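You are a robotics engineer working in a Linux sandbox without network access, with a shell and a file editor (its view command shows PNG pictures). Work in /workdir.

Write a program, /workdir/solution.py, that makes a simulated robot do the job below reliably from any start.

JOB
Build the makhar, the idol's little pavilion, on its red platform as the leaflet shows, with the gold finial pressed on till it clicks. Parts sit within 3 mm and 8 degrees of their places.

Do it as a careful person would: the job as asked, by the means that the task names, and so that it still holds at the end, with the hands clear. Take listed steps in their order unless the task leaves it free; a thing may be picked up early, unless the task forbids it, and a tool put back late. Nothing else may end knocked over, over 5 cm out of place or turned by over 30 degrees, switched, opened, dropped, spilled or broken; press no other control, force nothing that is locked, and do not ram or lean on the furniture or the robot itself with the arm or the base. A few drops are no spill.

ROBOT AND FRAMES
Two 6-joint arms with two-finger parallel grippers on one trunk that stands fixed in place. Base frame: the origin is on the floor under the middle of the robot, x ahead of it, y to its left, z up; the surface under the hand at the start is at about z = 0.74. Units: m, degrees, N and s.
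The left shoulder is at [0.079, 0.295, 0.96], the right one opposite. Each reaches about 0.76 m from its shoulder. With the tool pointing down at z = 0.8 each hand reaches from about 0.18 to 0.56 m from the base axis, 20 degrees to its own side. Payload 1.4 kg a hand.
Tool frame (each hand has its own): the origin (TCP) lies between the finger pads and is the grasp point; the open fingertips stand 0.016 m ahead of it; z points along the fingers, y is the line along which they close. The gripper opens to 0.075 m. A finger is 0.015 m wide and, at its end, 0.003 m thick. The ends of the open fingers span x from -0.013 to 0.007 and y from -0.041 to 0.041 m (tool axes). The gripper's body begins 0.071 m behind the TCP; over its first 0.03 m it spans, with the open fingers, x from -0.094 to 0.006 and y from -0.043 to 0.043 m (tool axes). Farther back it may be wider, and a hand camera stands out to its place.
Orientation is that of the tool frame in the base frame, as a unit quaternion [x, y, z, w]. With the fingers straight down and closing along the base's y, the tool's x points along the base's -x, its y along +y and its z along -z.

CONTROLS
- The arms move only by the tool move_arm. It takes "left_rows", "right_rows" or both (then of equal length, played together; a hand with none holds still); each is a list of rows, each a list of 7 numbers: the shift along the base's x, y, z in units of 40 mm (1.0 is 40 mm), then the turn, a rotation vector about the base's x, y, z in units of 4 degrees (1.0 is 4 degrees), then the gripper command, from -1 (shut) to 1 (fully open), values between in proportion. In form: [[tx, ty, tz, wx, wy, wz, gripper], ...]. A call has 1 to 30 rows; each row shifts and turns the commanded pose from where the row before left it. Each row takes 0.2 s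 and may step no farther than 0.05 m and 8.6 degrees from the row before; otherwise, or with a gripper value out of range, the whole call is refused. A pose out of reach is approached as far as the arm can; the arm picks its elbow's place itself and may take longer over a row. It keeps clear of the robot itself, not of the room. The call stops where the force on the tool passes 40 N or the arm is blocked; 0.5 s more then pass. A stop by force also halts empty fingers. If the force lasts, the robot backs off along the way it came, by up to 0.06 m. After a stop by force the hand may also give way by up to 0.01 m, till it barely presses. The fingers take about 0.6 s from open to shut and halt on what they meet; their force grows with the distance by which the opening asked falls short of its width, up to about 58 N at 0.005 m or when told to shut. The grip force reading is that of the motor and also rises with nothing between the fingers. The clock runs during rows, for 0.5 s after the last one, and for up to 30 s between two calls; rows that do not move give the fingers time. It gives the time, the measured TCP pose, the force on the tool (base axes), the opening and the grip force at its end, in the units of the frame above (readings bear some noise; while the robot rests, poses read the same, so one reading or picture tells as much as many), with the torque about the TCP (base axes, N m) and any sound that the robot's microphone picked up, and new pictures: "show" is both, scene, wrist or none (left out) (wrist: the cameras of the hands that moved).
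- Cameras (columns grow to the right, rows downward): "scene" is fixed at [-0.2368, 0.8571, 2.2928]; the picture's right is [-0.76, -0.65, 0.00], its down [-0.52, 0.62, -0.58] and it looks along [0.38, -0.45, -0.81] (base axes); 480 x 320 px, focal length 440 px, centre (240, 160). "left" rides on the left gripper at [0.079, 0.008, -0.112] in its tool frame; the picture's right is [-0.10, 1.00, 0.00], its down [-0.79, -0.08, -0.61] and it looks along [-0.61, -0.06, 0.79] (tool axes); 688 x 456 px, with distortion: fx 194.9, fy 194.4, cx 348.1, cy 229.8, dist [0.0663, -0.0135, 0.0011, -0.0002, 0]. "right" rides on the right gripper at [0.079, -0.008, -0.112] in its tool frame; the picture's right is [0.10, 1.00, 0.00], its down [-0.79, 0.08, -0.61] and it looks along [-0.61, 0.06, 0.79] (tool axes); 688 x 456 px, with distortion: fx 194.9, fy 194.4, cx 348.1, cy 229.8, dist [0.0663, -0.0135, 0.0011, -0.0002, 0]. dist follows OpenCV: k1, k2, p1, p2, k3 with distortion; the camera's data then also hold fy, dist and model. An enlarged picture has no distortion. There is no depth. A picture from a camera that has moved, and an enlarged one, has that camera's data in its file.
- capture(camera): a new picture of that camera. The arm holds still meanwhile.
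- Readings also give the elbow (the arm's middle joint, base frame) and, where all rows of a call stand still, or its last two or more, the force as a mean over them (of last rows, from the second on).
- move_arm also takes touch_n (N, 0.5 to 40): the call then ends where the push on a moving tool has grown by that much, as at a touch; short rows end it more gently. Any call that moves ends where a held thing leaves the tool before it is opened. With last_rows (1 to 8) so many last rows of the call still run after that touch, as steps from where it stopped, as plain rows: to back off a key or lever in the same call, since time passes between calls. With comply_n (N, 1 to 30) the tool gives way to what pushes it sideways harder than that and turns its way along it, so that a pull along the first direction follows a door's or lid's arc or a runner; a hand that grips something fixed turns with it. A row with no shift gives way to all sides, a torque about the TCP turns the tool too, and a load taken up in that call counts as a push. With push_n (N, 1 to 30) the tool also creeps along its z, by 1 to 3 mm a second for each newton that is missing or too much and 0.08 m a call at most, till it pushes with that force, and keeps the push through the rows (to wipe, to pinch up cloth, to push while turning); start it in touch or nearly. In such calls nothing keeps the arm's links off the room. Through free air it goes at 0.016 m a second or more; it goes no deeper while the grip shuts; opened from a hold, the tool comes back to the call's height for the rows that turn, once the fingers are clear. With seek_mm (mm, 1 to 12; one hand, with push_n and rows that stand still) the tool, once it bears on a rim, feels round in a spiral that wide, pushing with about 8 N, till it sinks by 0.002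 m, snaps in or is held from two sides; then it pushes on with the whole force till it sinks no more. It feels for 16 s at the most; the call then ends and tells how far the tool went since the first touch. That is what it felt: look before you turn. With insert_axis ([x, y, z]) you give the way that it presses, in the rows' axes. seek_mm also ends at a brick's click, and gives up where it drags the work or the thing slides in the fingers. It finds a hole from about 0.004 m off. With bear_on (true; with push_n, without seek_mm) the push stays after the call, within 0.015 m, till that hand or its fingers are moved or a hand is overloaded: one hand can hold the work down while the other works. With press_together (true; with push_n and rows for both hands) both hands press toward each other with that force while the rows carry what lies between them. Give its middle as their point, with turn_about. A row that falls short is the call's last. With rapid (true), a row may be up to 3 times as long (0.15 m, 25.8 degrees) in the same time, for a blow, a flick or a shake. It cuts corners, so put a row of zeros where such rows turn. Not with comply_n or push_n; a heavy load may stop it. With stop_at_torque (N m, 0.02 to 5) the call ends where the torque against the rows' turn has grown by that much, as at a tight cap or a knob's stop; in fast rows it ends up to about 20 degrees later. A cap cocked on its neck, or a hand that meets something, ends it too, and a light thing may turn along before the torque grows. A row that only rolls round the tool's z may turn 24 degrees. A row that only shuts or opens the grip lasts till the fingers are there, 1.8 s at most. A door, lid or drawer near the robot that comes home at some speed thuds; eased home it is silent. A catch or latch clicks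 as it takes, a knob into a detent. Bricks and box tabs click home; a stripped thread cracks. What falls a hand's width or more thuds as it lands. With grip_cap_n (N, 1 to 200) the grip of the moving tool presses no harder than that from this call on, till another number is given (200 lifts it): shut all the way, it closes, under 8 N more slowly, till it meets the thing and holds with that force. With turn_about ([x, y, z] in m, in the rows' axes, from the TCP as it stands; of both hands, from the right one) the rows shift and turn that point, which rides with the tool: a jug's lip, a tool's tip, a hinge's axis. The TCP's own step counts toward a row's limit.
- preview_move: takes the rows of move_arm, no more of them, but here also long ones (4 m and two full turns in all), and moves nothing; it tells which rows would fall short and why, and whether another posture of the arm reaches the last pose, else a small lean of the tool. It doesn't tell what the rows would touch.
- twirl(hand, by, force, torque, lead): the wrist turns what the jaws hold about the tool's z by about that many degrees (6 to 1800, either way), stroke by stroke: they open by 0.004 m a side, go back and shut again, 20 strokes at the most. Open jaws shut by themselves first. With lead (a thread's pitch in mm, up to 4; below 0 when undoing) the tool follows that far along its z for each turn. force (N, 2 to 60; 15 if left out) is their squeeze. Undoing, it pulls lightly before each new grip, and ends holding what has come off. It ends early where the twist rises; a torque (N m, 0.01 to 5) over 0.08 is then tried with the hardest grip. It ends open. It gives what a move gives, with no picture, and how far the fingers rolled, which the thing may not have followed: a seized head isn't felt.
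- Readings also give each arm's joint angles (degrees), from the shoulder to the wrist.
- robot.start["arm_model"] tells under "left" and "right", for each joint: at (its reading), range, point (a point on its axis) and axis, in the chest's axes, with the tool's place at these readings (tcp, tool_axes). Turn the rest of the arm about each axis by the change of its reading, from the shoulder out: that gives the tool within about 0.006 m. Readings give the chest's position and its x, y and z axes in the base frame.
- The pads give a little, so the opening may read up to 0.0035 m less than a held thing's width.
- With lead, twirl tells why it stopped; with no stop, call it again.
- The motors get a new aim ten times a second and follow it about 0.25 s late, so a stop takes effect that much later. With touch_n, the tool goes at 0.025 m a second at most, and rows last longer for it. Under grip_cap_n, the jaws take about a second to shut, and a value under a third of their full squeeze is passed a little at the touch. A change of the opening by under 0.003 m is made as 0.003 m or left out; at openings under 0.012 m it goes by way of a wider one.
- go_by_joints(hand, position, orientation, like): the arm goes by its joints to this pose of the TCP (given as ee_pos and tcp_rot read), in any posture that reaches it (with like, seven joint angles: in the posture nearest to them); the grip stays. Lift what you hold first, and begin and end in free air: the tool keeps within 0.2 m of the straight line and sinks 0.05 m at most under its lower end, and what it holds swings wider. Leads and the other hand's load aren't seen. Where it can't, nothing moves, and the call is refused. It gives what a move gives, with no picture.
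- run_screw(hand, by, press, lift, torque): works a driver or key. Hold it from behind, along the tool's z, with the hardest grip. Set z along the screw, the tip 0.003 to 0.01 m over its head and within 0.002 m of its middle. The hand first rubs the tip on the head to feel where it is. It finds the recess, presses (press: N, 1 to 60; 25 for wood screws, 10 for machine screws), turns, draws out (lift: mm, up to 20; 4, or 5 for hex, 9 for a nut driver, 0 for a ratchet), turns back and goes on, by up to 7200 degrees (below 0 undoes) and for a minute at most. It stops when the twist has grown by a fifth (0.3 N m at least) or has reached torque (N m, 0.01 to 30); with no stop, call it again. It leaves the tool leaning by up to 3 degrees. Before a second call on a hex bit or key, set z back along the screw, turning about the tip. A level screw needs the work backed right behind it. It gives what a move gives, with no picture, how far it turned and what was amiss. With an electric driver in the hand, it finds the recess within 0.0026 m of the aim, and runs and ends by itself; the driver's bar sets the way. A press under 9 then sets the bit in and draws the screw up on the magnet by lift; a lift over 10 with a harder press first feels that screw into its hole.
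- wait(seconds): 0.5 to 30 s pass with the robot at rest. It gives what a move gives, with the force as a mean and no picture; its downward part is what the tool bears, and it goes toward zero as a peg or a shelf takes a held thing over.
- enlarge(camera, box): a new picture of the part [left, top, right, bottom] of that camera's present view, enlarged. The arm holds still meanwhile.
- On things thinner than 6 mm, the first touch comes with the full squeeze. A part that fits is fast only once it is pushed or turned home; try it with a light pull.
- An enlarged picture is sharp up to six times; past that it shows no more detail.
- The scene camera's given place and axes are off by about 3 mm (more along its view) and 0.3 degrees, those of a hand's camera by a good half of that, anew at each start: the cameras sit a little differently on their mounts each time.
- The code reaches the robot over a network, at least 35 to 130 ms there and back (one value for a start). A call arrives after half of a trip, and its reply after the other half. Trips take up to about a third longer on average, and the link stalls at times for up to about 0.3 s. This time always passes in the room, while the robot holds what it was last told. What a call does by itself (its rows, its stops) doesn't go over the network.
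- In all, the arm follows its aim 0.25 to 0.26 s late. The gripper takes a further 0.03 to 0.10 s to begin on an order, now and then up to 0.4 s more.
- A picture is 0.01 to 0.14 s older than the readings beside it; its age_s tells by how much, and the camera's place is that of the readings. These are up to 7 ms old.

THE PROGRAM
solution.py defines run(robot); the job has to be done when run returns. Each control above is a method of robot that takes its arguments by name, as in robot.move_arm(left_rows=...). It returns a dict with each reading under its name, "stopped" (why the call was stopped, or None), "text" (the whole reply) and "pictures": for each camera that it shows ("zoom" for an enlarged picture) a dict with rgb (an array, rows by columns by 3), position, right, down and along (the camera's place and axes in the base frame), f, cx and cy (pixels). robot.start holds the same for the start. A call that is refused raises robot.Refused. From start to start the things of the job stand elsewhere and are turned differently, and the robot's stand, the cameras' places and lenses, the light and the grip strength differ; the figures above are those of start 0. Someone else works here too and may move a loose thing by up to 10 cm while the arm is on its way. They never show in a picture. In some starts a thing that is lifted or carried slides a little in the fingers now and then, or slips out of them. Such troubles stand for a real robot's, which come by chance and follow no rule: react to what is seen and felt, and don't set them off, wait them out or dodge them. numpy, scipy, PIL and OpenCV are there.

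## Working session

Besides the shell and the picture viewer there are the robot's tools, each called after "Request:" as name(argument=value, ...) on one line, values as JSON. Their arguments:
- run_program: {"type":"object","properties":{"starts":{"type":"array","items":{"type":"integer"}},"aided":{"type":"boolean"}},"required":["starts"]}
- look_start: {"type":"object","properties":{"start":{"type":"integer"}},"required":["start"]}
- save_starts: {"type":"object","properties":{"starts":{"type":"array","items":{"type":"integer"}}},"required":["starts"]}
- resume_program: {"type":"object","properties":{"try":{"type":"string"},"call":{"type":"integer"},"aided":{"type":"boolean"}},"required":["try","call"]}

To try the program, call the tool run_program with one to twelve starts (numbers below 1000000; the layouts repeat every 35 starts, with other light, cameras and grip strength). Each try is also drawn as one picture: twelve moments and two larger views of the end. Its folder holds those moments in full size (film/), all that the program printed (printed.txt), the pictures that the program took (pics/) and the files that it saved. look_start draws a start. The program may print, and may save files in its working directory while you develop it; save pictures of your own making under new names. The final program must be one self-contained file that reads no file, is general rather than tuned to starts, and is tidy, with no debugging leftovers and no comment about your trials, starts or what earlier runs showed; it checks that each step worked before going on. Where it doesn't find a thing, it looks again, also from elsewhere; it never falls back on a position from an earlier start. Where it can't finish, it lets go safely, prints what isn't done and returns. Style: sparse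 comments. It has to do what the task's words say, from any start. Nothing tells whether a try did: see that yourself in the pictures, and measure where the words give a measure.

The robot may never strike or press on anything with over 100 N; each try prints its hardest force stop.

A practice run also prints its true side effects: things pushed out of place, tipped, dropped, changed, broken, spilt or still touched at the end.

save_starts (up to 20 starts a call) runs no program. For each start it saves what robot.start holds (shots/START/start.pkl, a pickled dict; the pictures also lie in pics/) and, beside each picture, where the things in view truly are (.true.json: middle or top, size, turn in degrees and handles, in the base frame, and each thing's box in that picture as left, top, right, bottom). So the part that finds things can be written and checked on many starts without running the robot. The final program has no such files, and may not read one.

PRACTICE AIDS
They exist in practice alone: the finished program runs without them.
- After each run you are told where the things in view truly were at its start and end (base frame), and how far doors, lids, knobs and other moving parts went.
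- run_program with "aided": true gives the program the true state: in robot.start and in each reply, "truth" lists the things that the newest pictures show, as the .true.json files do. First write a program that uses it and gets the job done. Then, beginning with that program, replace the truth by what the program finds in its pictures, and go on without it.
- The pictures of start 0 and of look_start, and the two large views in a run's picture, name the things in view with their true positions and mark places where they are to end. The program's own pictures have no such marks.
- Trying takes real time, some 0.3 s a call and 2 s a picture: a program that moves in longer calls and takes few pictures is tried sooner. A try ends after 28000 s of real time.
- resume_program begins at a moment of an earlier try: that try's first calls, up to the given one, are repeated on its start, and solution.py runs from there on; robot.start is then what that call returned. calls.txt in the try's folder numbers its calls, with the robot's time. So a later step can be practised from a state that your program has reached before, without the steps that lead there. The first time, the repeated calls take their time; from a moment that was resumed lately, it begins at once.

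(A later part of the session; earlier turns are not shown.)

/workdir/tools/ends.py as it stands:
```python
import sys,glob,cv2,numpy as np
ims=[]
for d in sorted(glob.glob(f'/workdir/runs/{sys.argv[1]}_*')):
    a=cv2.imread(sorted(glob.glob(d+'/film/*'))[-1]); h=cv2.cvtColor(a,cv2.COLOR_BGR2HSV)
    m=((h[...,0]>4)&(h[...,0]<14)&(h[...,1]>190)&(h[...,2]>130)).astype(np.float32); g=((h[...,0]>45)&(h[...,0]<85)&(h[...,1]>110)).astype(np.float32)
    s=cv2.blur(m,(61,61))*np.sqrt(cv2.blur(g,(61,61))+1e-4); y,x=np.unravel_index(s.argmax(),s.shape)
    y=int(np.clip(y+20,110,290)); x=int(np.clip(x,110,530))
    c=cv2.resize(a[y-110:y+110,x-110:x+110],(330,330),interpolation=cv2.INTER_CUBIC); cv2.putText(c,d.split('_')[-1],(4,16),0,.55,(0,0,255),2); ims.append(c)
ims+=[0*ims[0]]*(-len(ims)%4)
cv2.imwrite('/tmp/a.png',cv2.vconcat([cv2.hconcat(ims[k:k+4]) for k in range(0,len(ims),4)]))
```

Request:
run_program(starts=[189,192,196,197,199,200,202,203,205,208,209,245])

```text
start 189: the program ran to its end; ended at 1035 s after 1046 calls; force stops 0; side effects: none; picture: runs/039_start189/film.png
truly, at the start (base frame, m): red platform middle [0.508, 0.015, 0.759], turned -88.0 degrees; yellow seat middle [0.294, 0.188, 0.758], turned 58.0 degrees; green back panel middle [0.483, -0.385, 0.812], turned 0.0 degrees; green railing middle [0.438, -0.175, 0.779], turned -90.0 degrees; green railing middle [0.438, -0.275, 0.779], turned -90.0 degrees; cream pillar middle [0.61, -0.395, 0.859], turned -90.0 degrees; cream pillar middle [0.61, -0.315, 0.859], turned -90.0 degrees; cream pillar middle [0.61, -0.235, 0.859], turned -90.0 degrees; cream pillar middle [0.61, -0.155, 0.859], turned -90.0 degrees; red beam middle [0.334, -0.225, 0.766], turned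 -90.0 degrees; orange arch middle [0.493, -0.23, 0.783], turned -90.0 degrees; red beam middle [0.388, -0.225, 0.766], turned -90.0 degrees; orange arch middle [0.549, -0.23, 0.783], turned -90.0 degrees; red roof middle [0.543, 0.265, 0.794], turned -90.0 degrees; yellow corner dome middle [0.477, 0.466, 0.756], turned -98.0 degrees; yellow corner dome middle [0.409, 0.379, 0.768], turned 5.0 degrees
truly, at the end (base frame, m): red platform middle [0.508, 0.015, 0.759], turned -88.0 degrees; yellow seat middle [0.513, 0.016, 0.777], turned -88.0 degrees; green back panel middle [0.563, 0.017, 0.816], turned 92.0 degrees; green railing middle [0.504, 0.094, 0.783], turned 2.0 degrees; green railing middle [0.51, -0.063, 0.783], turned 2.0 degrees; cream pillar middle [0.449, 0.091, 0.857], turned -28.0 degrees; cream pillar middle [0.566, -0.06, 0.857], turned -58.0 degrees; cream pillar middle [0.456, -0.065, 0.857], turned -28.0 degrees; cream pillar middle [0.559, 0.095, 0.857], turned -89.0 degrees; red beam middle [0.505, 0.093, 0.924], turned 3.0 degrees; orange arch middle [0.452, 0.013, 0.915], turned -87.0 degrees; red beam middle [0.511, -0.062, 0.924], turned -177.0 degrees; orange arch middle [0.563, 0.018, 0.915], turned -87.0 degrees; red roof middle [0.507, 0.015, 0.984], turned -88.0 degrees; yellow corner dome middle [0.449, 0.092, 0.964], turned 19.0 degrees; yellow corner dome middle [0.566, -0.06, 0.964], turned 49.0 degrees
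Finished: every part is in its place and the finial clicked.

start 192: the program ran to its end; ended at 1159 s after 1121 calls; force stops 0; side effects: none; picture: runs/039_start192/film.png
truly, at the start (base frame, m): red platform middle [0.462, -0.091, 0.759], turned -82.0 degrees; yellow seat middle [0.265, 0.091, 0.761], turned 62.0 degrees; green back panel middle [0.433, -0.485, 0.812], turned 0.0 degrees; green railing middle [0.388, -0.275, 0.779], turned -90.0 degrees; green railing middle [0.388, -0.375, 0.779], turned -90.0 degrees; cream pillar middle [0.56, -0.495, 0.859], turned -90.0 degrees; cream pillar middle [0.56, -0.415, 0.859], turned -90.0 degrees; cream pillar middle [0.56, -0.335, 0.859], turned -90.0 degrees; cream pillar middle [0.56, -0.255, 0.859], turned -90.0 degrees; red beam middle [0.284, -0.325, 0.766], turned -90.0 degrees; orange arch middle [0.443, -0.33, 0.783], turned -90.0 degrees; red beam middle [0.338, -0.325, 0.766], turned -90.0 degrees; orange arch middle [0.499, -0.33, 0.783], turned -90.0 degrees; red roof middle [0.493, 0.165, 0.794], turned -90.0 degrees; yellow corner dome middle [0.223, 0.28, 0.752], turned 86.0 degrees; yellow corner dome middle [0.484, 0.342, 0.768], turned -36.0 degrees
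truly, at the end (base frame, m): red platform middle [0.462, -0.091, 0.759], turned -82.0 degrees; yellow seat middle [0.467, -0.09, 0.777], turned 8.0 degrees; green back panel middle [0.516, -0.083, 0.816], turned -82.0 degrees; green railing middle [0.473, -0.168, 0.783], turned -172.0 degrees; green railing middle [0.451, -0.014, 0.783], turned 8.0 degrees; cream pillar middle [0.505, -0.006, 0.857], turned -52.0 degrees; cream pillar middle [0.527, -0.16, 0.857], turned -83.0 degrees; cream pillar middle [0.396, -0.021, 0.857], turned 8.0 degrees; cream pillar middle [0.418, -0.176, 0.857], turned 113.0 degrees; red beam middle [0.473, -0.168, 0.924], turned -172.0 degrees; orange arch middle [0.407, -0.099, 0.915], turned -82.0 degrees; red beam middle [0.451, -0.014, 0.924], turned -172.0 degrees; orange arch middle [0.516, -0.083, 0.915], turned 98.0 degrees; red roof middle [0.461, -0.09, 0.984], turned -82.0 degrees; yellow corner dome middle [0.396, -0.021, 0.964], turned -157.0 degrees; yellow corner dome middle [0.528, -0.16, 0.964], turned -104.0 degrees
Finished: every part is in its place and the finial clicked.

start 196: the program ran to its end; ended at 1005 s after 1038 calls; force stops 0; side effects: none; picture: runs/039_start196/film.png
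truly, at the start (base frame, m): red platform middle [0.498, -0.036, 0.759], turned -85.0 degrees; yellow seat middle [0.299, 0.144, 0.759], turned 32.0 degrees; green back panel middle [0.483, -0.435, 0.812], turned 0.0 degrees; green railing middle [0.438, -0.225, 0.779], turned -90.0 degrees; green railing middle [0.438, -0.325, 0.779], turned -90.0 degrees; cream pillar middle [0.61, -0.445, 0.859], turned -90.0 degrees; cream pillar middle [0.61, -0.365, 0.859], turned -90.0 degrees; cream pillar middle [0.61, -0.285, 0.859], turned -90.0 degrees; cream pillar middle [0.61, -0.205, 0.859], turned -90.0 degrees; red beam middle [0.334, -0.275, 0.766], turned -90.0 degrees; orange arch middle [0.493, -0.28, 0.783], turned -90.0 degrees; red beam middle [0.388, -0.275, 0.766], turned -90.0 degrees; orange arch middle [0.549, -0.28, 0.783], turned -90.0 degrees; red roof middle [0.543, 0.215, 0.794], turned -90.0 degrees; yellow corner dome middle [0.499, 0.359, 0.768], turned -105.0 degrees; yellow corner dome middle [0.362, 0.433, 0.756], turned -128.0 degrees
truly, at the end (base frame, m): red platform middle [0.498, -0.036, 0.759], turned -85.0 degrees; yellow seat middle [0.503, -0.036, 0.777], turned -85.0 degrees; green back panel middle [0.553, -0.031, 0.816], turned 95.0 degrees; green railing middle [0.492, 0.042, 0.783], turned -175.0 degrees; green railing middle [0.504, -0.114, 0.783], turned 5.0 degrees; cream pillar middle [0.546, 0.047, 0.857], turned -55.0 degrees; cream pillar middle [0.45, -0.118, 0.857], turned -26.0 degrees; cream pillar middle [0.559, -0.109, 0.857], turned -69.0 degrees; cream pillar middle [0.436, 0.037, 0.857], turned -53.0 degrees; red beam middle [0.504, -0.113, 0.924], turned 5.0 degrees; orange arch middle [0.552, -0.031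, 0.915], turned -85.0 degrees; red beam middle [0.492, 0.042, 0.924], turned -175.0 degrees; orange arch middle [0.443, -0.04, 0.915], turned -85.0 degrees; red roof middle [0.498, -0.035, 0.984], turned -85.0 degrees; yellow corner dome middle [0.546, 0.046, 0.964], turned -136.0 degrees; yellow corner dome middle [0.559, -0.109, 0.964], turned -179.0 degrees
Finished: every part is in its place and the finial clicked.

start 197: the program ran to its end; ended at 969 s after 1033 calls; force stops 0; side effects: none; picture: runs/039_start197/film.png
truly, at the start (base frame, m): red platform middle [0.49, 0.061, 0.759], turned -89.0 degrees; yellow seat middle [0.353, 0.24, 0.761], turned -90.0 degrees; green back panel middle [0.481, -0.333, 0.812], turned 1.0 degrees; green railing middle [0.433, -0.124, 0.779], turned -89.0 degrees; green railing middle [0.434, -0.224, 0.779], turned -89.0 degrees; cream pillar middle [0.608, -0.341, 0.859], turned -89.0 degrees; cream pillar middle [0.607, -0.261, 0.859], turned -89.0 degrees; cream pillar middle [0.605, -0.181, 0.859], turned -89.0 degrees; cream pillar middle [0.604, -0.101, 0.859], turned -89.0 degrees; red beam middle [0.329, -0.175, 0.766], turned -89.0 degrees; orange arch middle [0.488, -0.178, 0.783], turned -89.0 degrees; red beam middle [0.383, -0.174, 0.766], turned -89.0 degrees; orange arch middle [0.544, -0.177, 0.783], turned -89.0 degrees; red roof middle [0.543, 0.315, 0.794], turned -90.0 degrees; yellow corner dome middle [0.476, 0.537, 0.75], turned 10.0 degrees; yellow corner dome middle [0.27, 0.448, 0.752], turned -96.0 degrees
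truly, at the end (base frame, m): red platform middle [0.49, 0.06, 0.759], turned -90.0 degrees; yellow seat middle [0.494, 0.06, 0.777], turned -180.0 degrees; green back panel middle [0.544, 0.061, 0.816], turned 90.0 degrees; green railing middle [0.49, 0.138, 0.783], turned 0.0 degrees; green railing middle [0.49, -0.018, 0.783], turned -179.0 degrees; cream pillar middle [0.435, -0.018, 0.857], turned -93.0 degrees; cream pillar middle [0.545, -0.017, 0.857], turned -59.0 degrees; cream pillar middle [0.434, 0.138, 0.857], turned -59.0 degrees; cream pillar middle [0.544, 0.139, 0.857], turned -75.0 degrees; red beam middle [0.489, 0.138, 0.924], turned 0.0 degrees; orange arch middle [0.545, 0.06, 0.915], turned -90.0 degrees; red beam middle [0.49, -0.018, 0.924], turned 0.0 degrees; orange arch middle [0.435, 0.059, 0.915], turned -90.0 degrees; red roof middle [0.49, 0.061, 0.984], turned -90.0 degrees; yellow corner dome middle [0.435, -0.018, 0.964], turned -89.0 degrees; yellow corner dome middle [0.434, 0.138, 0.964], turned 13.0 degrees
Finished: every part is in its place and the finial clicked.

start 199: the program ran to its end; ended at 964 s after 1043 calls; force stops 0; side effects: none; picture: runs/039_start199/film.png
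truly, at the start (base frame, m): red platform middle [0.481, 0.126, 0.759], turned -92.0 degrees; yellow seat middle [0.353, 0.29, 0.761], turned -90.0 degrees; green back panel middle [0.483, -0.285, 0.812], turned 0.0 degrees; green railing middle [0.438, -0.075, 0.779], turned -90.0 degrees; green railing middle [0.438, -0.175, 0.779], turned -90.0 degrees; cream pillar middle [0.61, -0.295, 0.859], turned -90.0 degrees; cream pillar middle [0.61, -0.215, 0.859], turned -90.0 degrees; cream pillar middle [0.61, -0.135, 0.859], turned -90.0 degrees; cream pillar middle [0.61, -0.055, 0.859], turned -90.0 degrees; red beam middle [0.334, -0.125, 0.766], turned -90.0 degrees; orange arch middle [0.493, -0.13, 0.783], turned -90.0 degrees; red beam middle [0.388, -0.125, 0.766], turned -90.0 degrees; orange arch middle [0.549, -0.13, 0.783], turned -90.0 degrees; red roof middle [0.543, 0.365, 0.794], turned -90.0 degrees; yellow corner dome middle [0.414, 0.455, 0.768], turned 120.0 degrees; yellow corner dome middle [0.349, 0.573, 0.756], turned -168.0 degrees
truly, at the end (base frame, m): red platform middle [0.481, 0.125, 0.759], turned -92.0 degrees; yellow seat middle [0.486, 0.125, 0.777], turned -91.0 degrees; green back panel middle [0.536, 0.124, 0.816], turned 88.0 degrees; green railing middle [0.484, 0.203, 0.783], turned -2.0 degrees; green railing middle [0.48, 0.047, 0.783], turned -2.0 degrees; cream pillar middle [0.534, 0.046, 0.857], turned -61.0 degrees; cream pillar middle [0.424, 0.049, 0.857], turned -61.0 degrees; cream pillar middle [0.428, 0.205, 0.857], turned -46.0 degrees; cream pillar middle [0.538, 0.202, 0.857], turned -76.0 degrees; red beam middle [0.483, 0.203, 0.924], turned -2.0 degrees; orange arch middle [0.536, 0.124, 0.915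], turned -92.0 degrees; red beam middle [0.479, 0.047, 0.924], turned 178.0 degrees; orange arch middle [0.426, 0.127, 0.915], turned -92.0 degrees; red roof middle [0.481, 0.125, 0.984], turned -92.0 degrees; yellow corner dome middle [0.538, 0.202, 0.964], turned 98.0 degrees; yellow corner dome middle [0.534, 0.046, 0.964], turned -171.0 degrees
Finished: every part is in its place and the finial clicked.

start 200: the program ran to its end; ended at 1003 s after 1056 calls; force stops 0; side effects: none; picture: runs/039_start200/film.png
truly, at the start (base frame, m): red platform middle [0.483, 0.025, 0.759], turned -91.0 degrees; yellow seat middle [0.286, 0.396, 0.756], turned -69.0 degrees; green back panel middle [0.483, -0.385, 0.812], turned 0.0 degrees; green railing middle [0.438, -0.175, 0.779], turned -90.0 degrees; green railing middle [0.438, -0.275, 0.779], turned -90.0 degrees; cream pillar middle [0.61, -0.395, 0.859], turned -90.0 degrees; cream pillar middle [0.61, -0.315, 0.859], turned -90.0 degrees; cream pillar middle [0.61, -0.235, 0.859], turned -90.0 degrees; cream pillar middle [0.61, -0.155, 0.859], turned -90.0 degrees; red beam middle [0.334, -0.225, 0.766], turned -90.0 degrees; orange arch middle [0.493, -0.23, 0.783], turned -90.0 degrees; red beam middle [0.388, -0.225, 0.766], turned -90.0 degrees; orange arch middle [0.549, -0.23, 0.783], turned -90.0 degrees; red roof middle [0.543, 0.265, 0.794], turned -90.0 degrees; yellow corner dome middle [0.372, 0.427, 0.768], turned -117.0 degrees; yellow corner dome middle [0.428, 0.483, 0.752], turned 1.0 degrees
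truly, at the end (base frame, m): red platform middle [0.482, 0.024, 0.759], turned -91.0 degrees; yellow seat middle [0.487, 0.024, 0.777], turned 0.0 degrees; green back panel middle [0.537, 0.024, 0.816], turned 89.0 degrees; green railing middle [0.483, 0.103, 0.783], turned -1.0 degrees; green railing middle [0.482, -0.053, 0.783], turned -1.0 degrees; cream pillar middle [0.428, 0.103, 0.857], turned -31.0 degrees; cream pillar middle [0.537, -0.054, 0.857], turned -60.0 degrees; cream pillar middle [0.427, -0.053, 0.857], turned -90.0 degrees; cream pillar middle [0.538, 0.102, 0.857], turned -91.0 degrees; red beam middle [0.483, 0.103, 0.924], turned -1.0 degrees; orange arch middle [0.537, 0.023, 0.915], turned -91.0 degrees; red beam middle [0.482, -0.053, 0.924], turned 179.0 degrees; orange arch middle [0.427, 0.025, 0.915], turned -91.0 degrees; red roof middle [0.482, 0.024, 0.984], turned -91.0 degrees; yellow corner dome middle [0.428, 0.103, 0.964], turned -86.0 degrees; yellow corner dome middle [0.426, -0.053, 0.964], turned -121.0 degrees
Finished: every part is in its place and the finial clicked.

start 202: the program ran to its end; ended at 1089 s after 1107 calls; force stops 2, the hardest at 40 N; side effects: none; picture: runs/039_start202/film.png
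truly, at the start (base frame, m): red platform middle [0.497, 0.108, 0.759], turned -86.0 degrees; yellow seat middle [0.353, 0.29, 0.761], turned -90.0 degrees; green back panel middle [0.483, -0.285, 0.812], turned 0.0 degrees; green railing middle [0.438, -0.075, 0.779], turned -90.0 degrees; green railing middle [0.438, -0.175, 0.779], turned -90.0 degrees; cream pillar middle [0.61, -0.295, 0.859], turned -90.0 degrees; cream pillar middle [0.61, -0.215, 0.859], turned -90.0 degrees; cream pillar middle [0.61, -0.135, 0.859], turned -90.0 degrees; cream pillar middle [0.61, -0.055, 0.859], turned -90.0 degrees; red beam middle [0.334, -0.125, 0.766], turned -90.0 degrees; orange arch middle [0.493, -0.13, 0.783], turned -90.0 degrees; red beam middle [0.388, -0.125, 0.766], turned -90.0 degrees; orange arch middle [0.549, -0.13, 0.783], turned -90.0 degrees; red roof middle [0.543, 0.365, 0.794], turned -90.0 degrees; yellow corner dome middle [0.511, 0.608, 0.756], turned -179.0 degrees; yellow corner dome middle [0.418, 0.454, 0.768], turned 24.0 degrees
truly, at the end (base frame, m): red platform middle [0.496, 0.108, 0.759], turned -87.0 degrees; yellow seat middle [0.501, 0.108, 0.777], turned -177.0 degrees; green back panel middle [0.551, 0.11, 0.816], turned 93.0 degrees; green railing middle [0.492, 0.186, 0.783], turned 3.0 degrees; green railing middle [0.5, 0.03, 0.783], turned 3.0 degrees; cream pillar middle [0.555, 0.032, 0.857], turned -56.0 degrees; cream pillar middle [0.445, 0.027, 0.857], turned -76.0 degrees; cream pillar middle [0.437, 0.183, 0.857], turned -56.0 degrees; cream pillar middle [0.547, 0.188, 0.857], turned -72.0 degrees; red beam middle [0.492, 0.185, 0.924], turned 3.0 degrees; orange arch middle [0.551, 0.11, 0.915], turned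 -87.0 degrees; red beam middle [0.499, 0.03, 0.924], turned 3.0 degrees; orange arch middle [0.441, 0.106, 0.915], turned -87.0 degrees; red roof middle [0.496, 0.107, 0.984], turned -87.0 degrees; yellow corner dome middle [0.555, 0.032, 0.964], turned 152.0 degrees; yellow corner dome middle [0.445, 0.027, 0.964], turned -82.0 degrees
Finished: every part is in its place and the finial clicked.

start 203: the program ran to its end; ended at 1049 s after 1069 calls; force stops 0; side effects: none; picture: runs/039_start203/film.png
truly, at the start (base frame, m): red platform middle [0.473, -0.042, 0.759], turned -91.0 degrees; yellow seat middle [0.353, 0.14, 0.761], turned -90.0 degrees; green back panel middle [0.483, -0.435, 0.812], turned 0.0 degrees; green railing middle [0.438, -0.225, 0.779], turned -90.0 degrees; green railing middle [0.438, -0.325, 0.779], turned -90.0 degrees; cream pillar middle [0.61, -0.445, 0.859], turned -90.0 degrees; cream pillar middle [0.61, -0.365, 0.859], turned -90.0 degrees; cream pillar middle [0.61, -0.285, 0.859], turned -90.0 degrees; cream pillar middle [0.61, -0.205, 0.859], turned -90.0 degrees; red beam middle [0.334, -0.275, 0.766], turned -90.0 degrees; orange arch middle [0.493, -0.28, 0.783], turned -90.0 degrees; red beam middle [0.388, -0.275, 0.766], turned -90.0 degrees; orange arch middle [0.549, -0.28, 0.783], turned -90.0 degrees; red roof middle [0.543, 0.215, 0.794], turned -90.0 degrees; yellow corner dome middle [0.391, 0.393, 0.768], turned -55.0 degrees; yellow corner dome middle [0.427, 0.326, 0.768], turned 20.0 degrees
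truly, at the end (base frame, m): red platform middle [0.473, -0.042, 0.759], turned -91.0 degrees; yellow seat middle [0.478, -0.043, 0.777], turned 178.0 degrees; green back panel middle [0.528, -0.043, 0.816], turned 89.0 degrees; green railing middle [0.475, 0.035, 0.783], turned 179.0 degrees; green railing middle [0.471, -0.12, 0.783], turned -1.0 degrees; cream pillar middle [0.53, 0.035, 0.857], turned -61.0 degrees; cream pillar middle [0.416, -0.119, 0.857], turned -17.0 degrees; cream pillar middle [0.526, -0.121, 0.857], turned -76.0 degrees; cream pillar middle [0.42, 0.037, 0.857], turned -46.0 degrees; red beam middle [0.475, 0.035, 0.924], turned -1.0 degrees; orange arch middle [0.528, -0.043, 0.915], turned -91.0 degrees; red beam middle [0.471, -0.121, 0.924], turned 179.0 degrees; orange arch middle [0.418, -0.041, 0.915], turned -91.0 degrees; red roof middle [0.472, -0.042, 0.984], turned -91.0 degrees; yellow corner dome middle [0.526, -0.121, 0.964], turned -30.0 degrees; yellow corner dome middle [0.419, 0.036, 0.964], turned 156.0 degrees
Finished: every part is in its place and the finial clicked.

start 205: the program ran to its end; ended at 1084 s after 1103 calls; force stops 0; side effects: none; picture: runs/039_start205/film.png
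truly, at the start (base frame, m): red platform middle [0.455, -0.098, 0.759], turned -95.0 degrees; yellow seat middle [0.303, 0.09, 0.761], turned -90.0 degrees; green back panel middle [0.433, -0.485, 0.812], turned 0.0 degrees; green railing middle [0.388, -0.275, 0.779], turned -90.0 degrees; green railing middle [0.388, -0.375, 0.779], turned -90.0 degrees; cream pillar middle [0.56, -0.495, 0.859], turned -90.0 degrees; cream pillar middle [0.56, -0.415, 0.859], turned -90.0 degrees; cream pillar middle [0.56, -0.335, 0.859], turned -90.0 degrees; cream pillar middle [0.56, -0.255, 0.859], turned -90.0 degrees; red beam middle [0.284, -0.325, 0.766], turned -90.0 degrees; orange arch middle [0.443, -0.33, 0.783], turned -90.0 degrees; red beam middle [0.338, -0.325, 0.766], turned -90.0 degrees; orange arch middle [0.499, -0.33, 0.783], turned -90.0 degrees; red roof middle [0.493, 0.165, 0.794], turned -90.0 degrees; yellow corner dome middle [0.219, 0.291, 0.752], turned -91.0 degrees; yellow corner dome middle [0.382, 0.248, 0.768], turned -160.0 degrees
truly, at the end (base frame, m): red platform middle [0.455, -0.098, 0.759], turned -95.0 degrees; yellow seat middle [0.46, -0.098, 0.777], turned 175.0 degrees; green back panel middle [0.51, -0.102, 0.816], turned 85.0 degrees; green railing middle [0.448, -0.176, 0.783], turned 175.0 degrees; green railing middle [0.462, -0.02, 0.783], turned -5.0 degrees; cream pillar middle [0.516, -0.025, 0.857], turned -64.0 degrees; cream pillar middle [0.503, -0.18, 0.857], turned -95.0 degrees; cream pillar middle [0.407, -0.015, 0.857], turned -5.0 degrees; cream pillar middle [0.393, -0.17, 0.857], turned -35.0 degrees; red beam middle [0.448, -0.175, 0.924], turned 175.0 degrees; orange arch middle [0.4, -0.093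, 0.915], turned -95.0 degrees; red beam middle [0.461, -0.019, 0.924], turned 175.0 degrees; orange arch middle [0.51, -0.103, 0.915], turned -95.0 degrees; red roof middle [0.454, -0.098, 0.984], turned -95.0 degrees; yellow corner dome middle [0.407, -0.015, 0.964], turned 115.0 degrees; yellow corner dome middle [0.503, -0.18, 0.964], turned 154.0 degrees
Finished: every part is in its place and the finial clicked.

start 208: the program ran to its end; ended at 1106 s after 1144 calls; force stops 0; side effects: none; picture: runs/039_start208/film.png
truly, at the start (base frame, m): red platform middle [0.461, 0.013, 0.759], turned 77.0 degrees; yellow seat middle [0.403, 0.19, 0.761], turned -90.0 degrees; green back panel middle [0.533, -0.385, 0.812], turned 0.0 degrees; green railing middle [0.488, -0.175, 0.779], turned -90.0 degrees; green railing middle [0.488, -0.275, 0.779], turned -90.0 degrees; cream pillar middle [0.66, -0.395, 0.859], turned -90.0 degrees; cream pillar middle [0.66, -0.315, 0.859], turned -90.0 degrees; cream pillar middle [0.66, -0.235, 0.859], turned -90.0 degrees; cream pillar middle [0.66, -0.155, 0.859], turned -90.0 degrees; red beam middle [0.384, -0.225, 0.766], turned -90.0 degrees; orange arch middle [0.543, -0.23, 0.783], turned -90.0 degrees; red beam middle [0.438, -0.225, 0.766], turned -90.0 degrees; orange arch middle [0.599, -0.23, 0.783], turned -90.0 degrees; red roof middle [0.593, 0.265, 0.794], turned -90.0 degrees; yellow corner dome middle [0.475, 0.467, 0.756], turned -120.0 degrees; yellow corner dome middle [0.359, 0.491, 0.756], turned -161.0 degrees
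truly, at the end (base frame, m): red platform middle [0.461, 0.013, 0.759], turned 77.0 degrees; yellow seat middle [0.456, 0.014, 0.777], turned -103.0 degrees; green back panel middle [0.407, 0.025, 0.816], turned 77.0 degrees; green railing middle [0.443, -0.063, 0.783], turned 167.0 degrees; green railing middle [0.477, 0.089, 0.783], turned -13.0 degrees; cream pillar middle [0.424, 0.101, 0.857], turned -72.0 degrees; cream pillar middle [0.497, -0.075, 0.857], turned -57.0 degrees; cream pillar middle [0.39, -0.051, 0.857], turned -14.0 degrees; cream pillar middle [0.531, 0.078, 0.857], turned -43.0 degrees; red beam middle [0.444, -0.063, 0.924], turned 167.0 degrees; orange arch middle [0.515, 0.002, 0.915], turned -103.0 degrees; red beam middle [0.478, 0.089, 0.924], turned -13.0 degrees; orange arch middle [0.407, 0.025, 0.915], turned -103.0 degrees; red roof middle [0.46, 0.014, 0.984], turned -103.0 degrees; yellow corner dome middle [0.424, 0.101, 0.964], turned -139.0 degrees; yellow corner dome middle [0.39, -0.051, 0.964], turned -60.0 degrees
Finished: every part is in its place and the finial clicked.

start 209: the program ran to its end; ended at 1134 s after 1101 calls; force stops 0; side effects: none; picture: runs/039_start209/film.png
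truly, at the start (base frame, m): red platform middle [0.533, -0.094, 0.759], turned -95.0 degrees; yellow seat middle [0.353, 0.09, 0.761], turned -90.0 degrees; green back panel middle [0.483, -0.485, 0.812], turned 0.0 degrees; green railing middle [0.438, -0.275, 0.779], turned -90.0 degrees; green railing middle [0.438, -0.375, 0.779], turned -90.0 degrees; cream pillar middle [0.61, -0.495, 0.859], turned -90.0 degrees; cream pillar middle [0.61, -0.415, 0.859], turned -90.0 degrees; cream pillar middle [0.61, -0.335, 0.859], turned -90.0 degrees; cream pillar middle [0.61, -0.255, 0.859], turned -90.0 degrees; red beam middle [0.334, -0.325, 0.766], turned -90.0 degrees; orange arch middle [0.493, -0.33, 0.783], turned -90.0 degrees; red beam middle [0.388, -0.325, 0.766], turned -90.0 degrees; orange arch middle [0.549, -0.33, 0.783], turned -90.0 degrees; red roof middle [0.543, 0.165, 0.794], turned -90.0 degrees; yellow corner dome middle [0.49, 0.363, 0.756], turned -2.0 degrees; yellow corner dome middle [0.534, 0.359, 0.756], turned 103.0 degrees
truly, at the end (base frame, m): red platform middle [0.532, -0.094, 0.759], turned -95.0 degrees; yellow seat middle [0.537, -0.094, 0.777], turned 175.0 degrees; green back panel middle [0.587, -0.098, 0.816], turned 85.0 degrees; green railing middle [0.527, -0.171, 0.783], turned 175.0 degrees; green railing middle [0.538, -0.016, 0.783], turned -5.0 degrees; cream pillar middle [0.484, -0.011, 0.857], turned -26.0 degrees; cream pillar middle [0.594, -0.02, 0.857], turned -65.0 degrees; cream pillar middle [0.581, -0.176, 0.857], turned -80.0 degrees; cream pillar middle [0.471, -0.167, 0.857], turned -38.0 degrees; red beam middle [0.539, -0.015, 0.924], turned -5.0 degrees; orange arch middle [0.587, -0.098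, 0.915], turned -95.0 degrees; red beam middle [0.526, -0.171, 0.924], turned -5.0 degrees; orange arch middle [0.478, -0.089, 0.915], turned -95.0 degrees; red roof middle [0.532, -0.093, 0.984], turned -95.0 degrees; yellow corner dome middle [0.471, -0.167, 0.964], turned 18.0 degrees; yellow corner dome middle [0.484, -0.011, 0.964], turned -28.0 degrees
Finished: every part is in its place and the finial clicked.

start 245: the program ran to its end; ended at 1051 s after 1085 calls; force stops 0; side effects: none; picture: runs/039_start245/film.png
truly, at the start (base frame, m): red platform middle [0.49, 0.071, 0.759], turned -92.0 degrees; yellow seat middle [0.322, 0.242, 0.761], turned -16.0 degrees; green back panel middle [0.483, -0.335, 0.812], turned 0.0 degrees; green railing middle [0.438, -0.125, 0.779], turned -90.0 degrees; green railing middle [0.438, -0.225, 0.779], turned -90.0 degrees; cream pillar middle [0.61, -0.345, 0.859], turned -90.0 degrees; cream pillar middle [0.61, -0.265, 0.859], turned -90.0 degrees; cream pillar middle [0.61, -0.185, 0.859], turned -90.0 degrees; cream pillar middle [0.61, -0.105, 0.859], turned -90.0 degrees; red beam middle [0.334, -0.175, 0.766], turned -90.0 degrees; orange arch middle [0.493, -0.18, 0.783], turned -90.0 degrees; red beam middle [0.388, -0.175, 0.766], turned -90.0 degrees; orange arch middle [0.549, -0.18, 0.783], turned -90.0 degrees; red roof middle [0.543, 0.315, 0.794], turned -90.0 degrees; yellow corner dome middle [0.345, 0.467, 0.768], turned 77.0 degrees; yellow corner dome middle [0.47, 0.474, 0.768], turned -78.0 degrees
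truly, at the end (base frame, m): red platform middle [0.49, 0.071, 0.759], turned -92.0 degrees; yellow seat middle [0.495, 0.071, 0.777], turned 88.0 degrees; green back panel middle [0.545, 0.069, 0.816], turned 88.0 degrees; green railing middle [0.493, 0.149, 0.783], turned -2.0 degrees; green railing middle [0.487, -0.007, 0.783], turned -2.0 degrees; cream pillar middle [0.542, -0.009, 0.857], turned -62.0 degrees; cream pillar middle [0.432, -0.004, 0.857], turned -30.0 degrees; cream pillar middle [0.438, 0.152, 0.857], turned -63.0 degrees; cream pillar middle [0.548, 0.147, 0.857], turned -80.0 degrees; red beam middle [0.492, 0.149, 0.924], turned -2.0 degrees; orange arch middle [0.545, 0.069, 0.915], turned -92.0 degrees; red beam middle [0.487, -0.007, 0.924], turned -2.0 degrees; orange arch middle [0.435, 0.073, 0.915], turned -92.0 degrees; red roof middle [0.49, 0.072, 0.984], turned -92.0 degrees; yellow corner dome middle [0.432, -0.004, 0.964], turned 170.0 degrees; yellow corner dome middle [0.548, 0.147, 0.964], turned -113.0 degrees
Finished: every part is in its place and the finial clicked.
```

```bash
cd /workdir && cmp solution.py keep/solution038.py && echo same; ls runs | tail -15; for d in runs/039_*; do echo $d $(grep -c go_by_joints $d/calls.txt) $(wc -l < $d/calls.txt); cat $d/printed.txt; done; python tools/ends.py 039
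```

```text
same
038_start158
038_start163
038_start169
039_start189
039_start192
039_start196
039_start197
039_start199
039_start200
039_start202
039_start203
039_start205
039_start208
039_start209
039_start245
runs/039_start189 0 1046
Finished: every part is in its place and the finial clicked.
runs/039_start192 0 1121
Finished: every part is in its place and the finial clicked.
runs/039_start196 0 1038
Finished: every part is in its place and the finial clicked.
runs/039_start197 0 1033
Finished: every part is in its place and the finial clicked.
runs/039_start199 0 1043
Finished: every part is in its place and the finial clicked.
runs/039_start200 0 1056
Finished: every part is in its place and the finial clicked.
runs/039_start202 2 1107
Finished: every part is in its place and the finial clicked.
runs/039_start203 0 1069
Finished: every part is in its place and the finial clicked.
runs/039_start205 0 1103
Finished: every part is in its place and the finial clicked.
runs/039_start208 2 1144
Finished: every part is in its place and the finial clicked.
runs/039_start209 0 1101
Finished: every part is in its place and the finial clicked.
runs/039_start245 0 1085
Finished: every part is in its place and the finial clicked.
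```

```bash
cd /workdir; cat tools/ends.py; wc solution.py
```

```text
import sys,glob,cv2,numpy as np
ims=[]
for d in sorted(glob.glob(f'/workdir/runs/{sys.argv[1]}_*')):
    a=cv2.imread(sorted(glob.glob(d+'/film/*'))[-1]); h=cv2.cvtColor(a,cv2.COLOR_BGR2HSV)
    m=((h[...,0]>4)&(h[...,0]<14)&(h[...,1]>190)&(h[...,2]>130)).astype(np.float32); g=((h[...,0]>45)&(h[...,0]<85)&(h[...,1]>110)).astype(np.float32)
    s=cv2.blur(m,(61,61))*np.sqrt(cv2.blur(g,(61,61))+1e-4); y,x=np.unravel_index(s.argmax(),s.shape)
    y=int(np.clip(y+20,110,290)); x=int(np.clip(x,110,530))
    c=cv2.resize(a[y-110:y+110,x-110:x+110],(330,330),interpolation=cv2.INTER_CUBIC); cv2.putText(c,d.split('_')[-1],(4,16),0,.55,(0,0,255),2); ims.append(c)
ims+=[0*ims[0]]*(-len(ims)%4)
cv2.imwrite('/tmp/a.png',cv2.vconcat([cv2.hconcat(ims[k:k+4]) for k in range(0,len(ims),4)]))
  2534  16623 132425 solution.py
```

View /tmp/a.png

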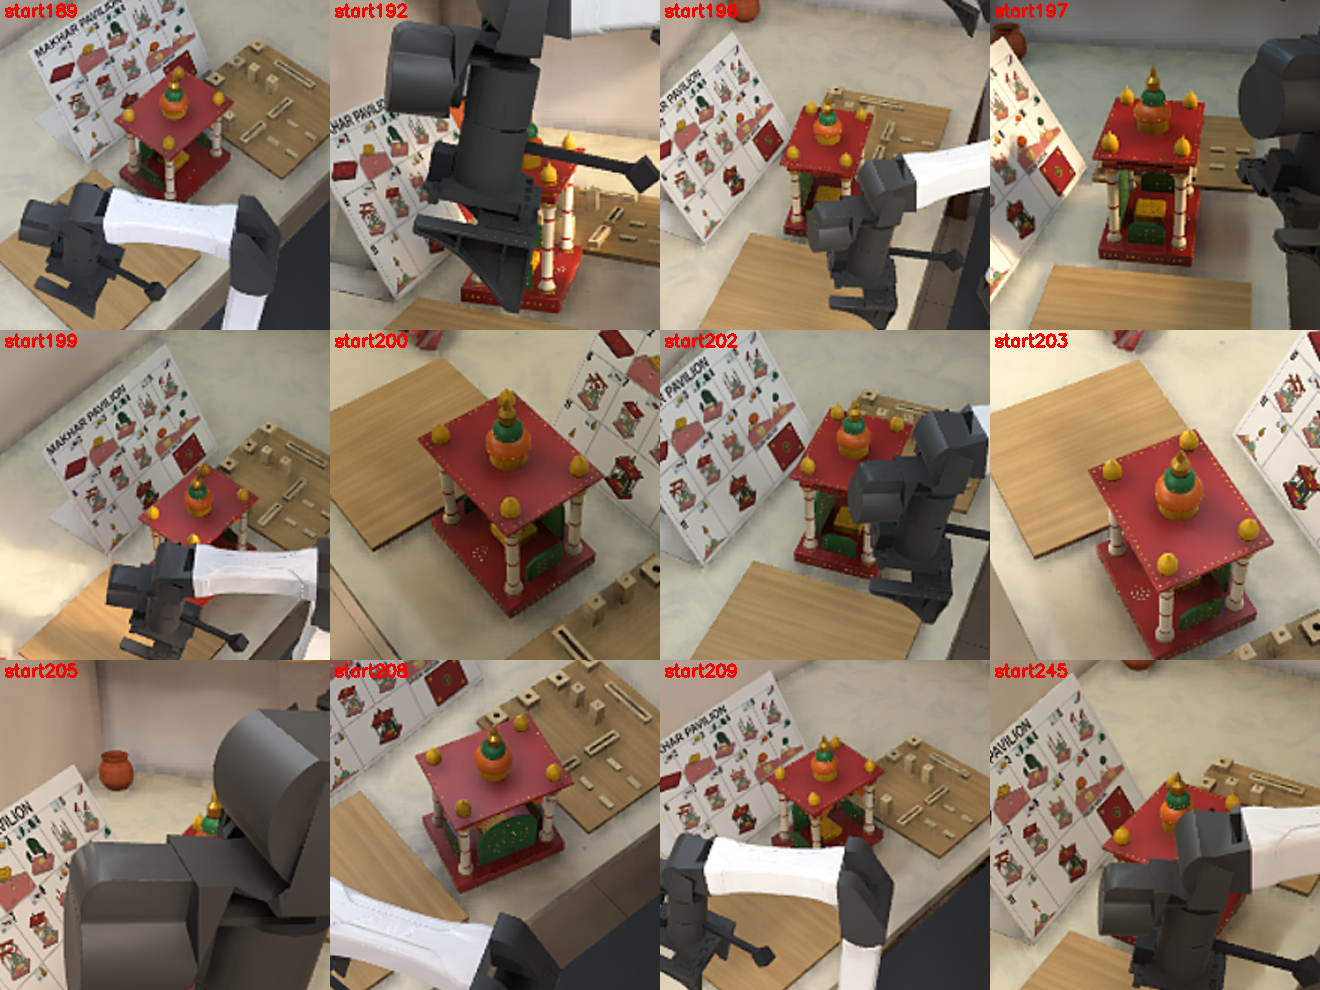

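```bash
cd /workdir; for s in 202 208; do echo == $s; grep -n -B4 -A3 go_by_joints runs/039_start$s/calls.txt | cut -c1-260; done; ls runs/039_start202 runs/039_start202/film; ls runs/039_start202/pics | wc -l
```

```text
== 202
277-277 230.2 s move_arm
278-278 231.7 s move_arm
279-279 232.3 s preview_move
280-280 236.5 s move_arm
281:281 237.2 s go_by_joints
282-282 237.3 s preview_move
283-283 242.7 s move_arm
284:284 243.5 s go_by_joints
285-285 243.6 s enlarge
286-286 243.7 s preview_move
287-287 245.4 s move_arm
== 208
959-959 933.0 s move_arm
960-960 935.4 s move_arm
961-961 935.6 s preview_move
962-962 938.2 s move_arm
963:963 939.0 s go_by_joints
964-964 939.1 s enlarge
965-965 939.2 s enlarge
966-966 939.3 s enlarge
--
982-982 957.6 s move_arm
983-983 957.7 s enlarge
984-984 958.0 s preview_move
985-985 961.0 s move_arm
986:986 961.8 s go_by_joints
987-987 961.9 s enlarge
988-988 962.2 s preview_move
989-989 967.2 s move_arm
runs/039_start202:
calls.txt
film
film.png
pics
printed.txt
solution.py

runs/039_start202/film:
00_0s.png
01_36s.png
02_73s.png
03_130s.png
04_182s.png
05_260s.png
06_359s.png
07_497s.png
08_652s.png
09_804s.png
10_941s.png
11_1089s.png
856
```

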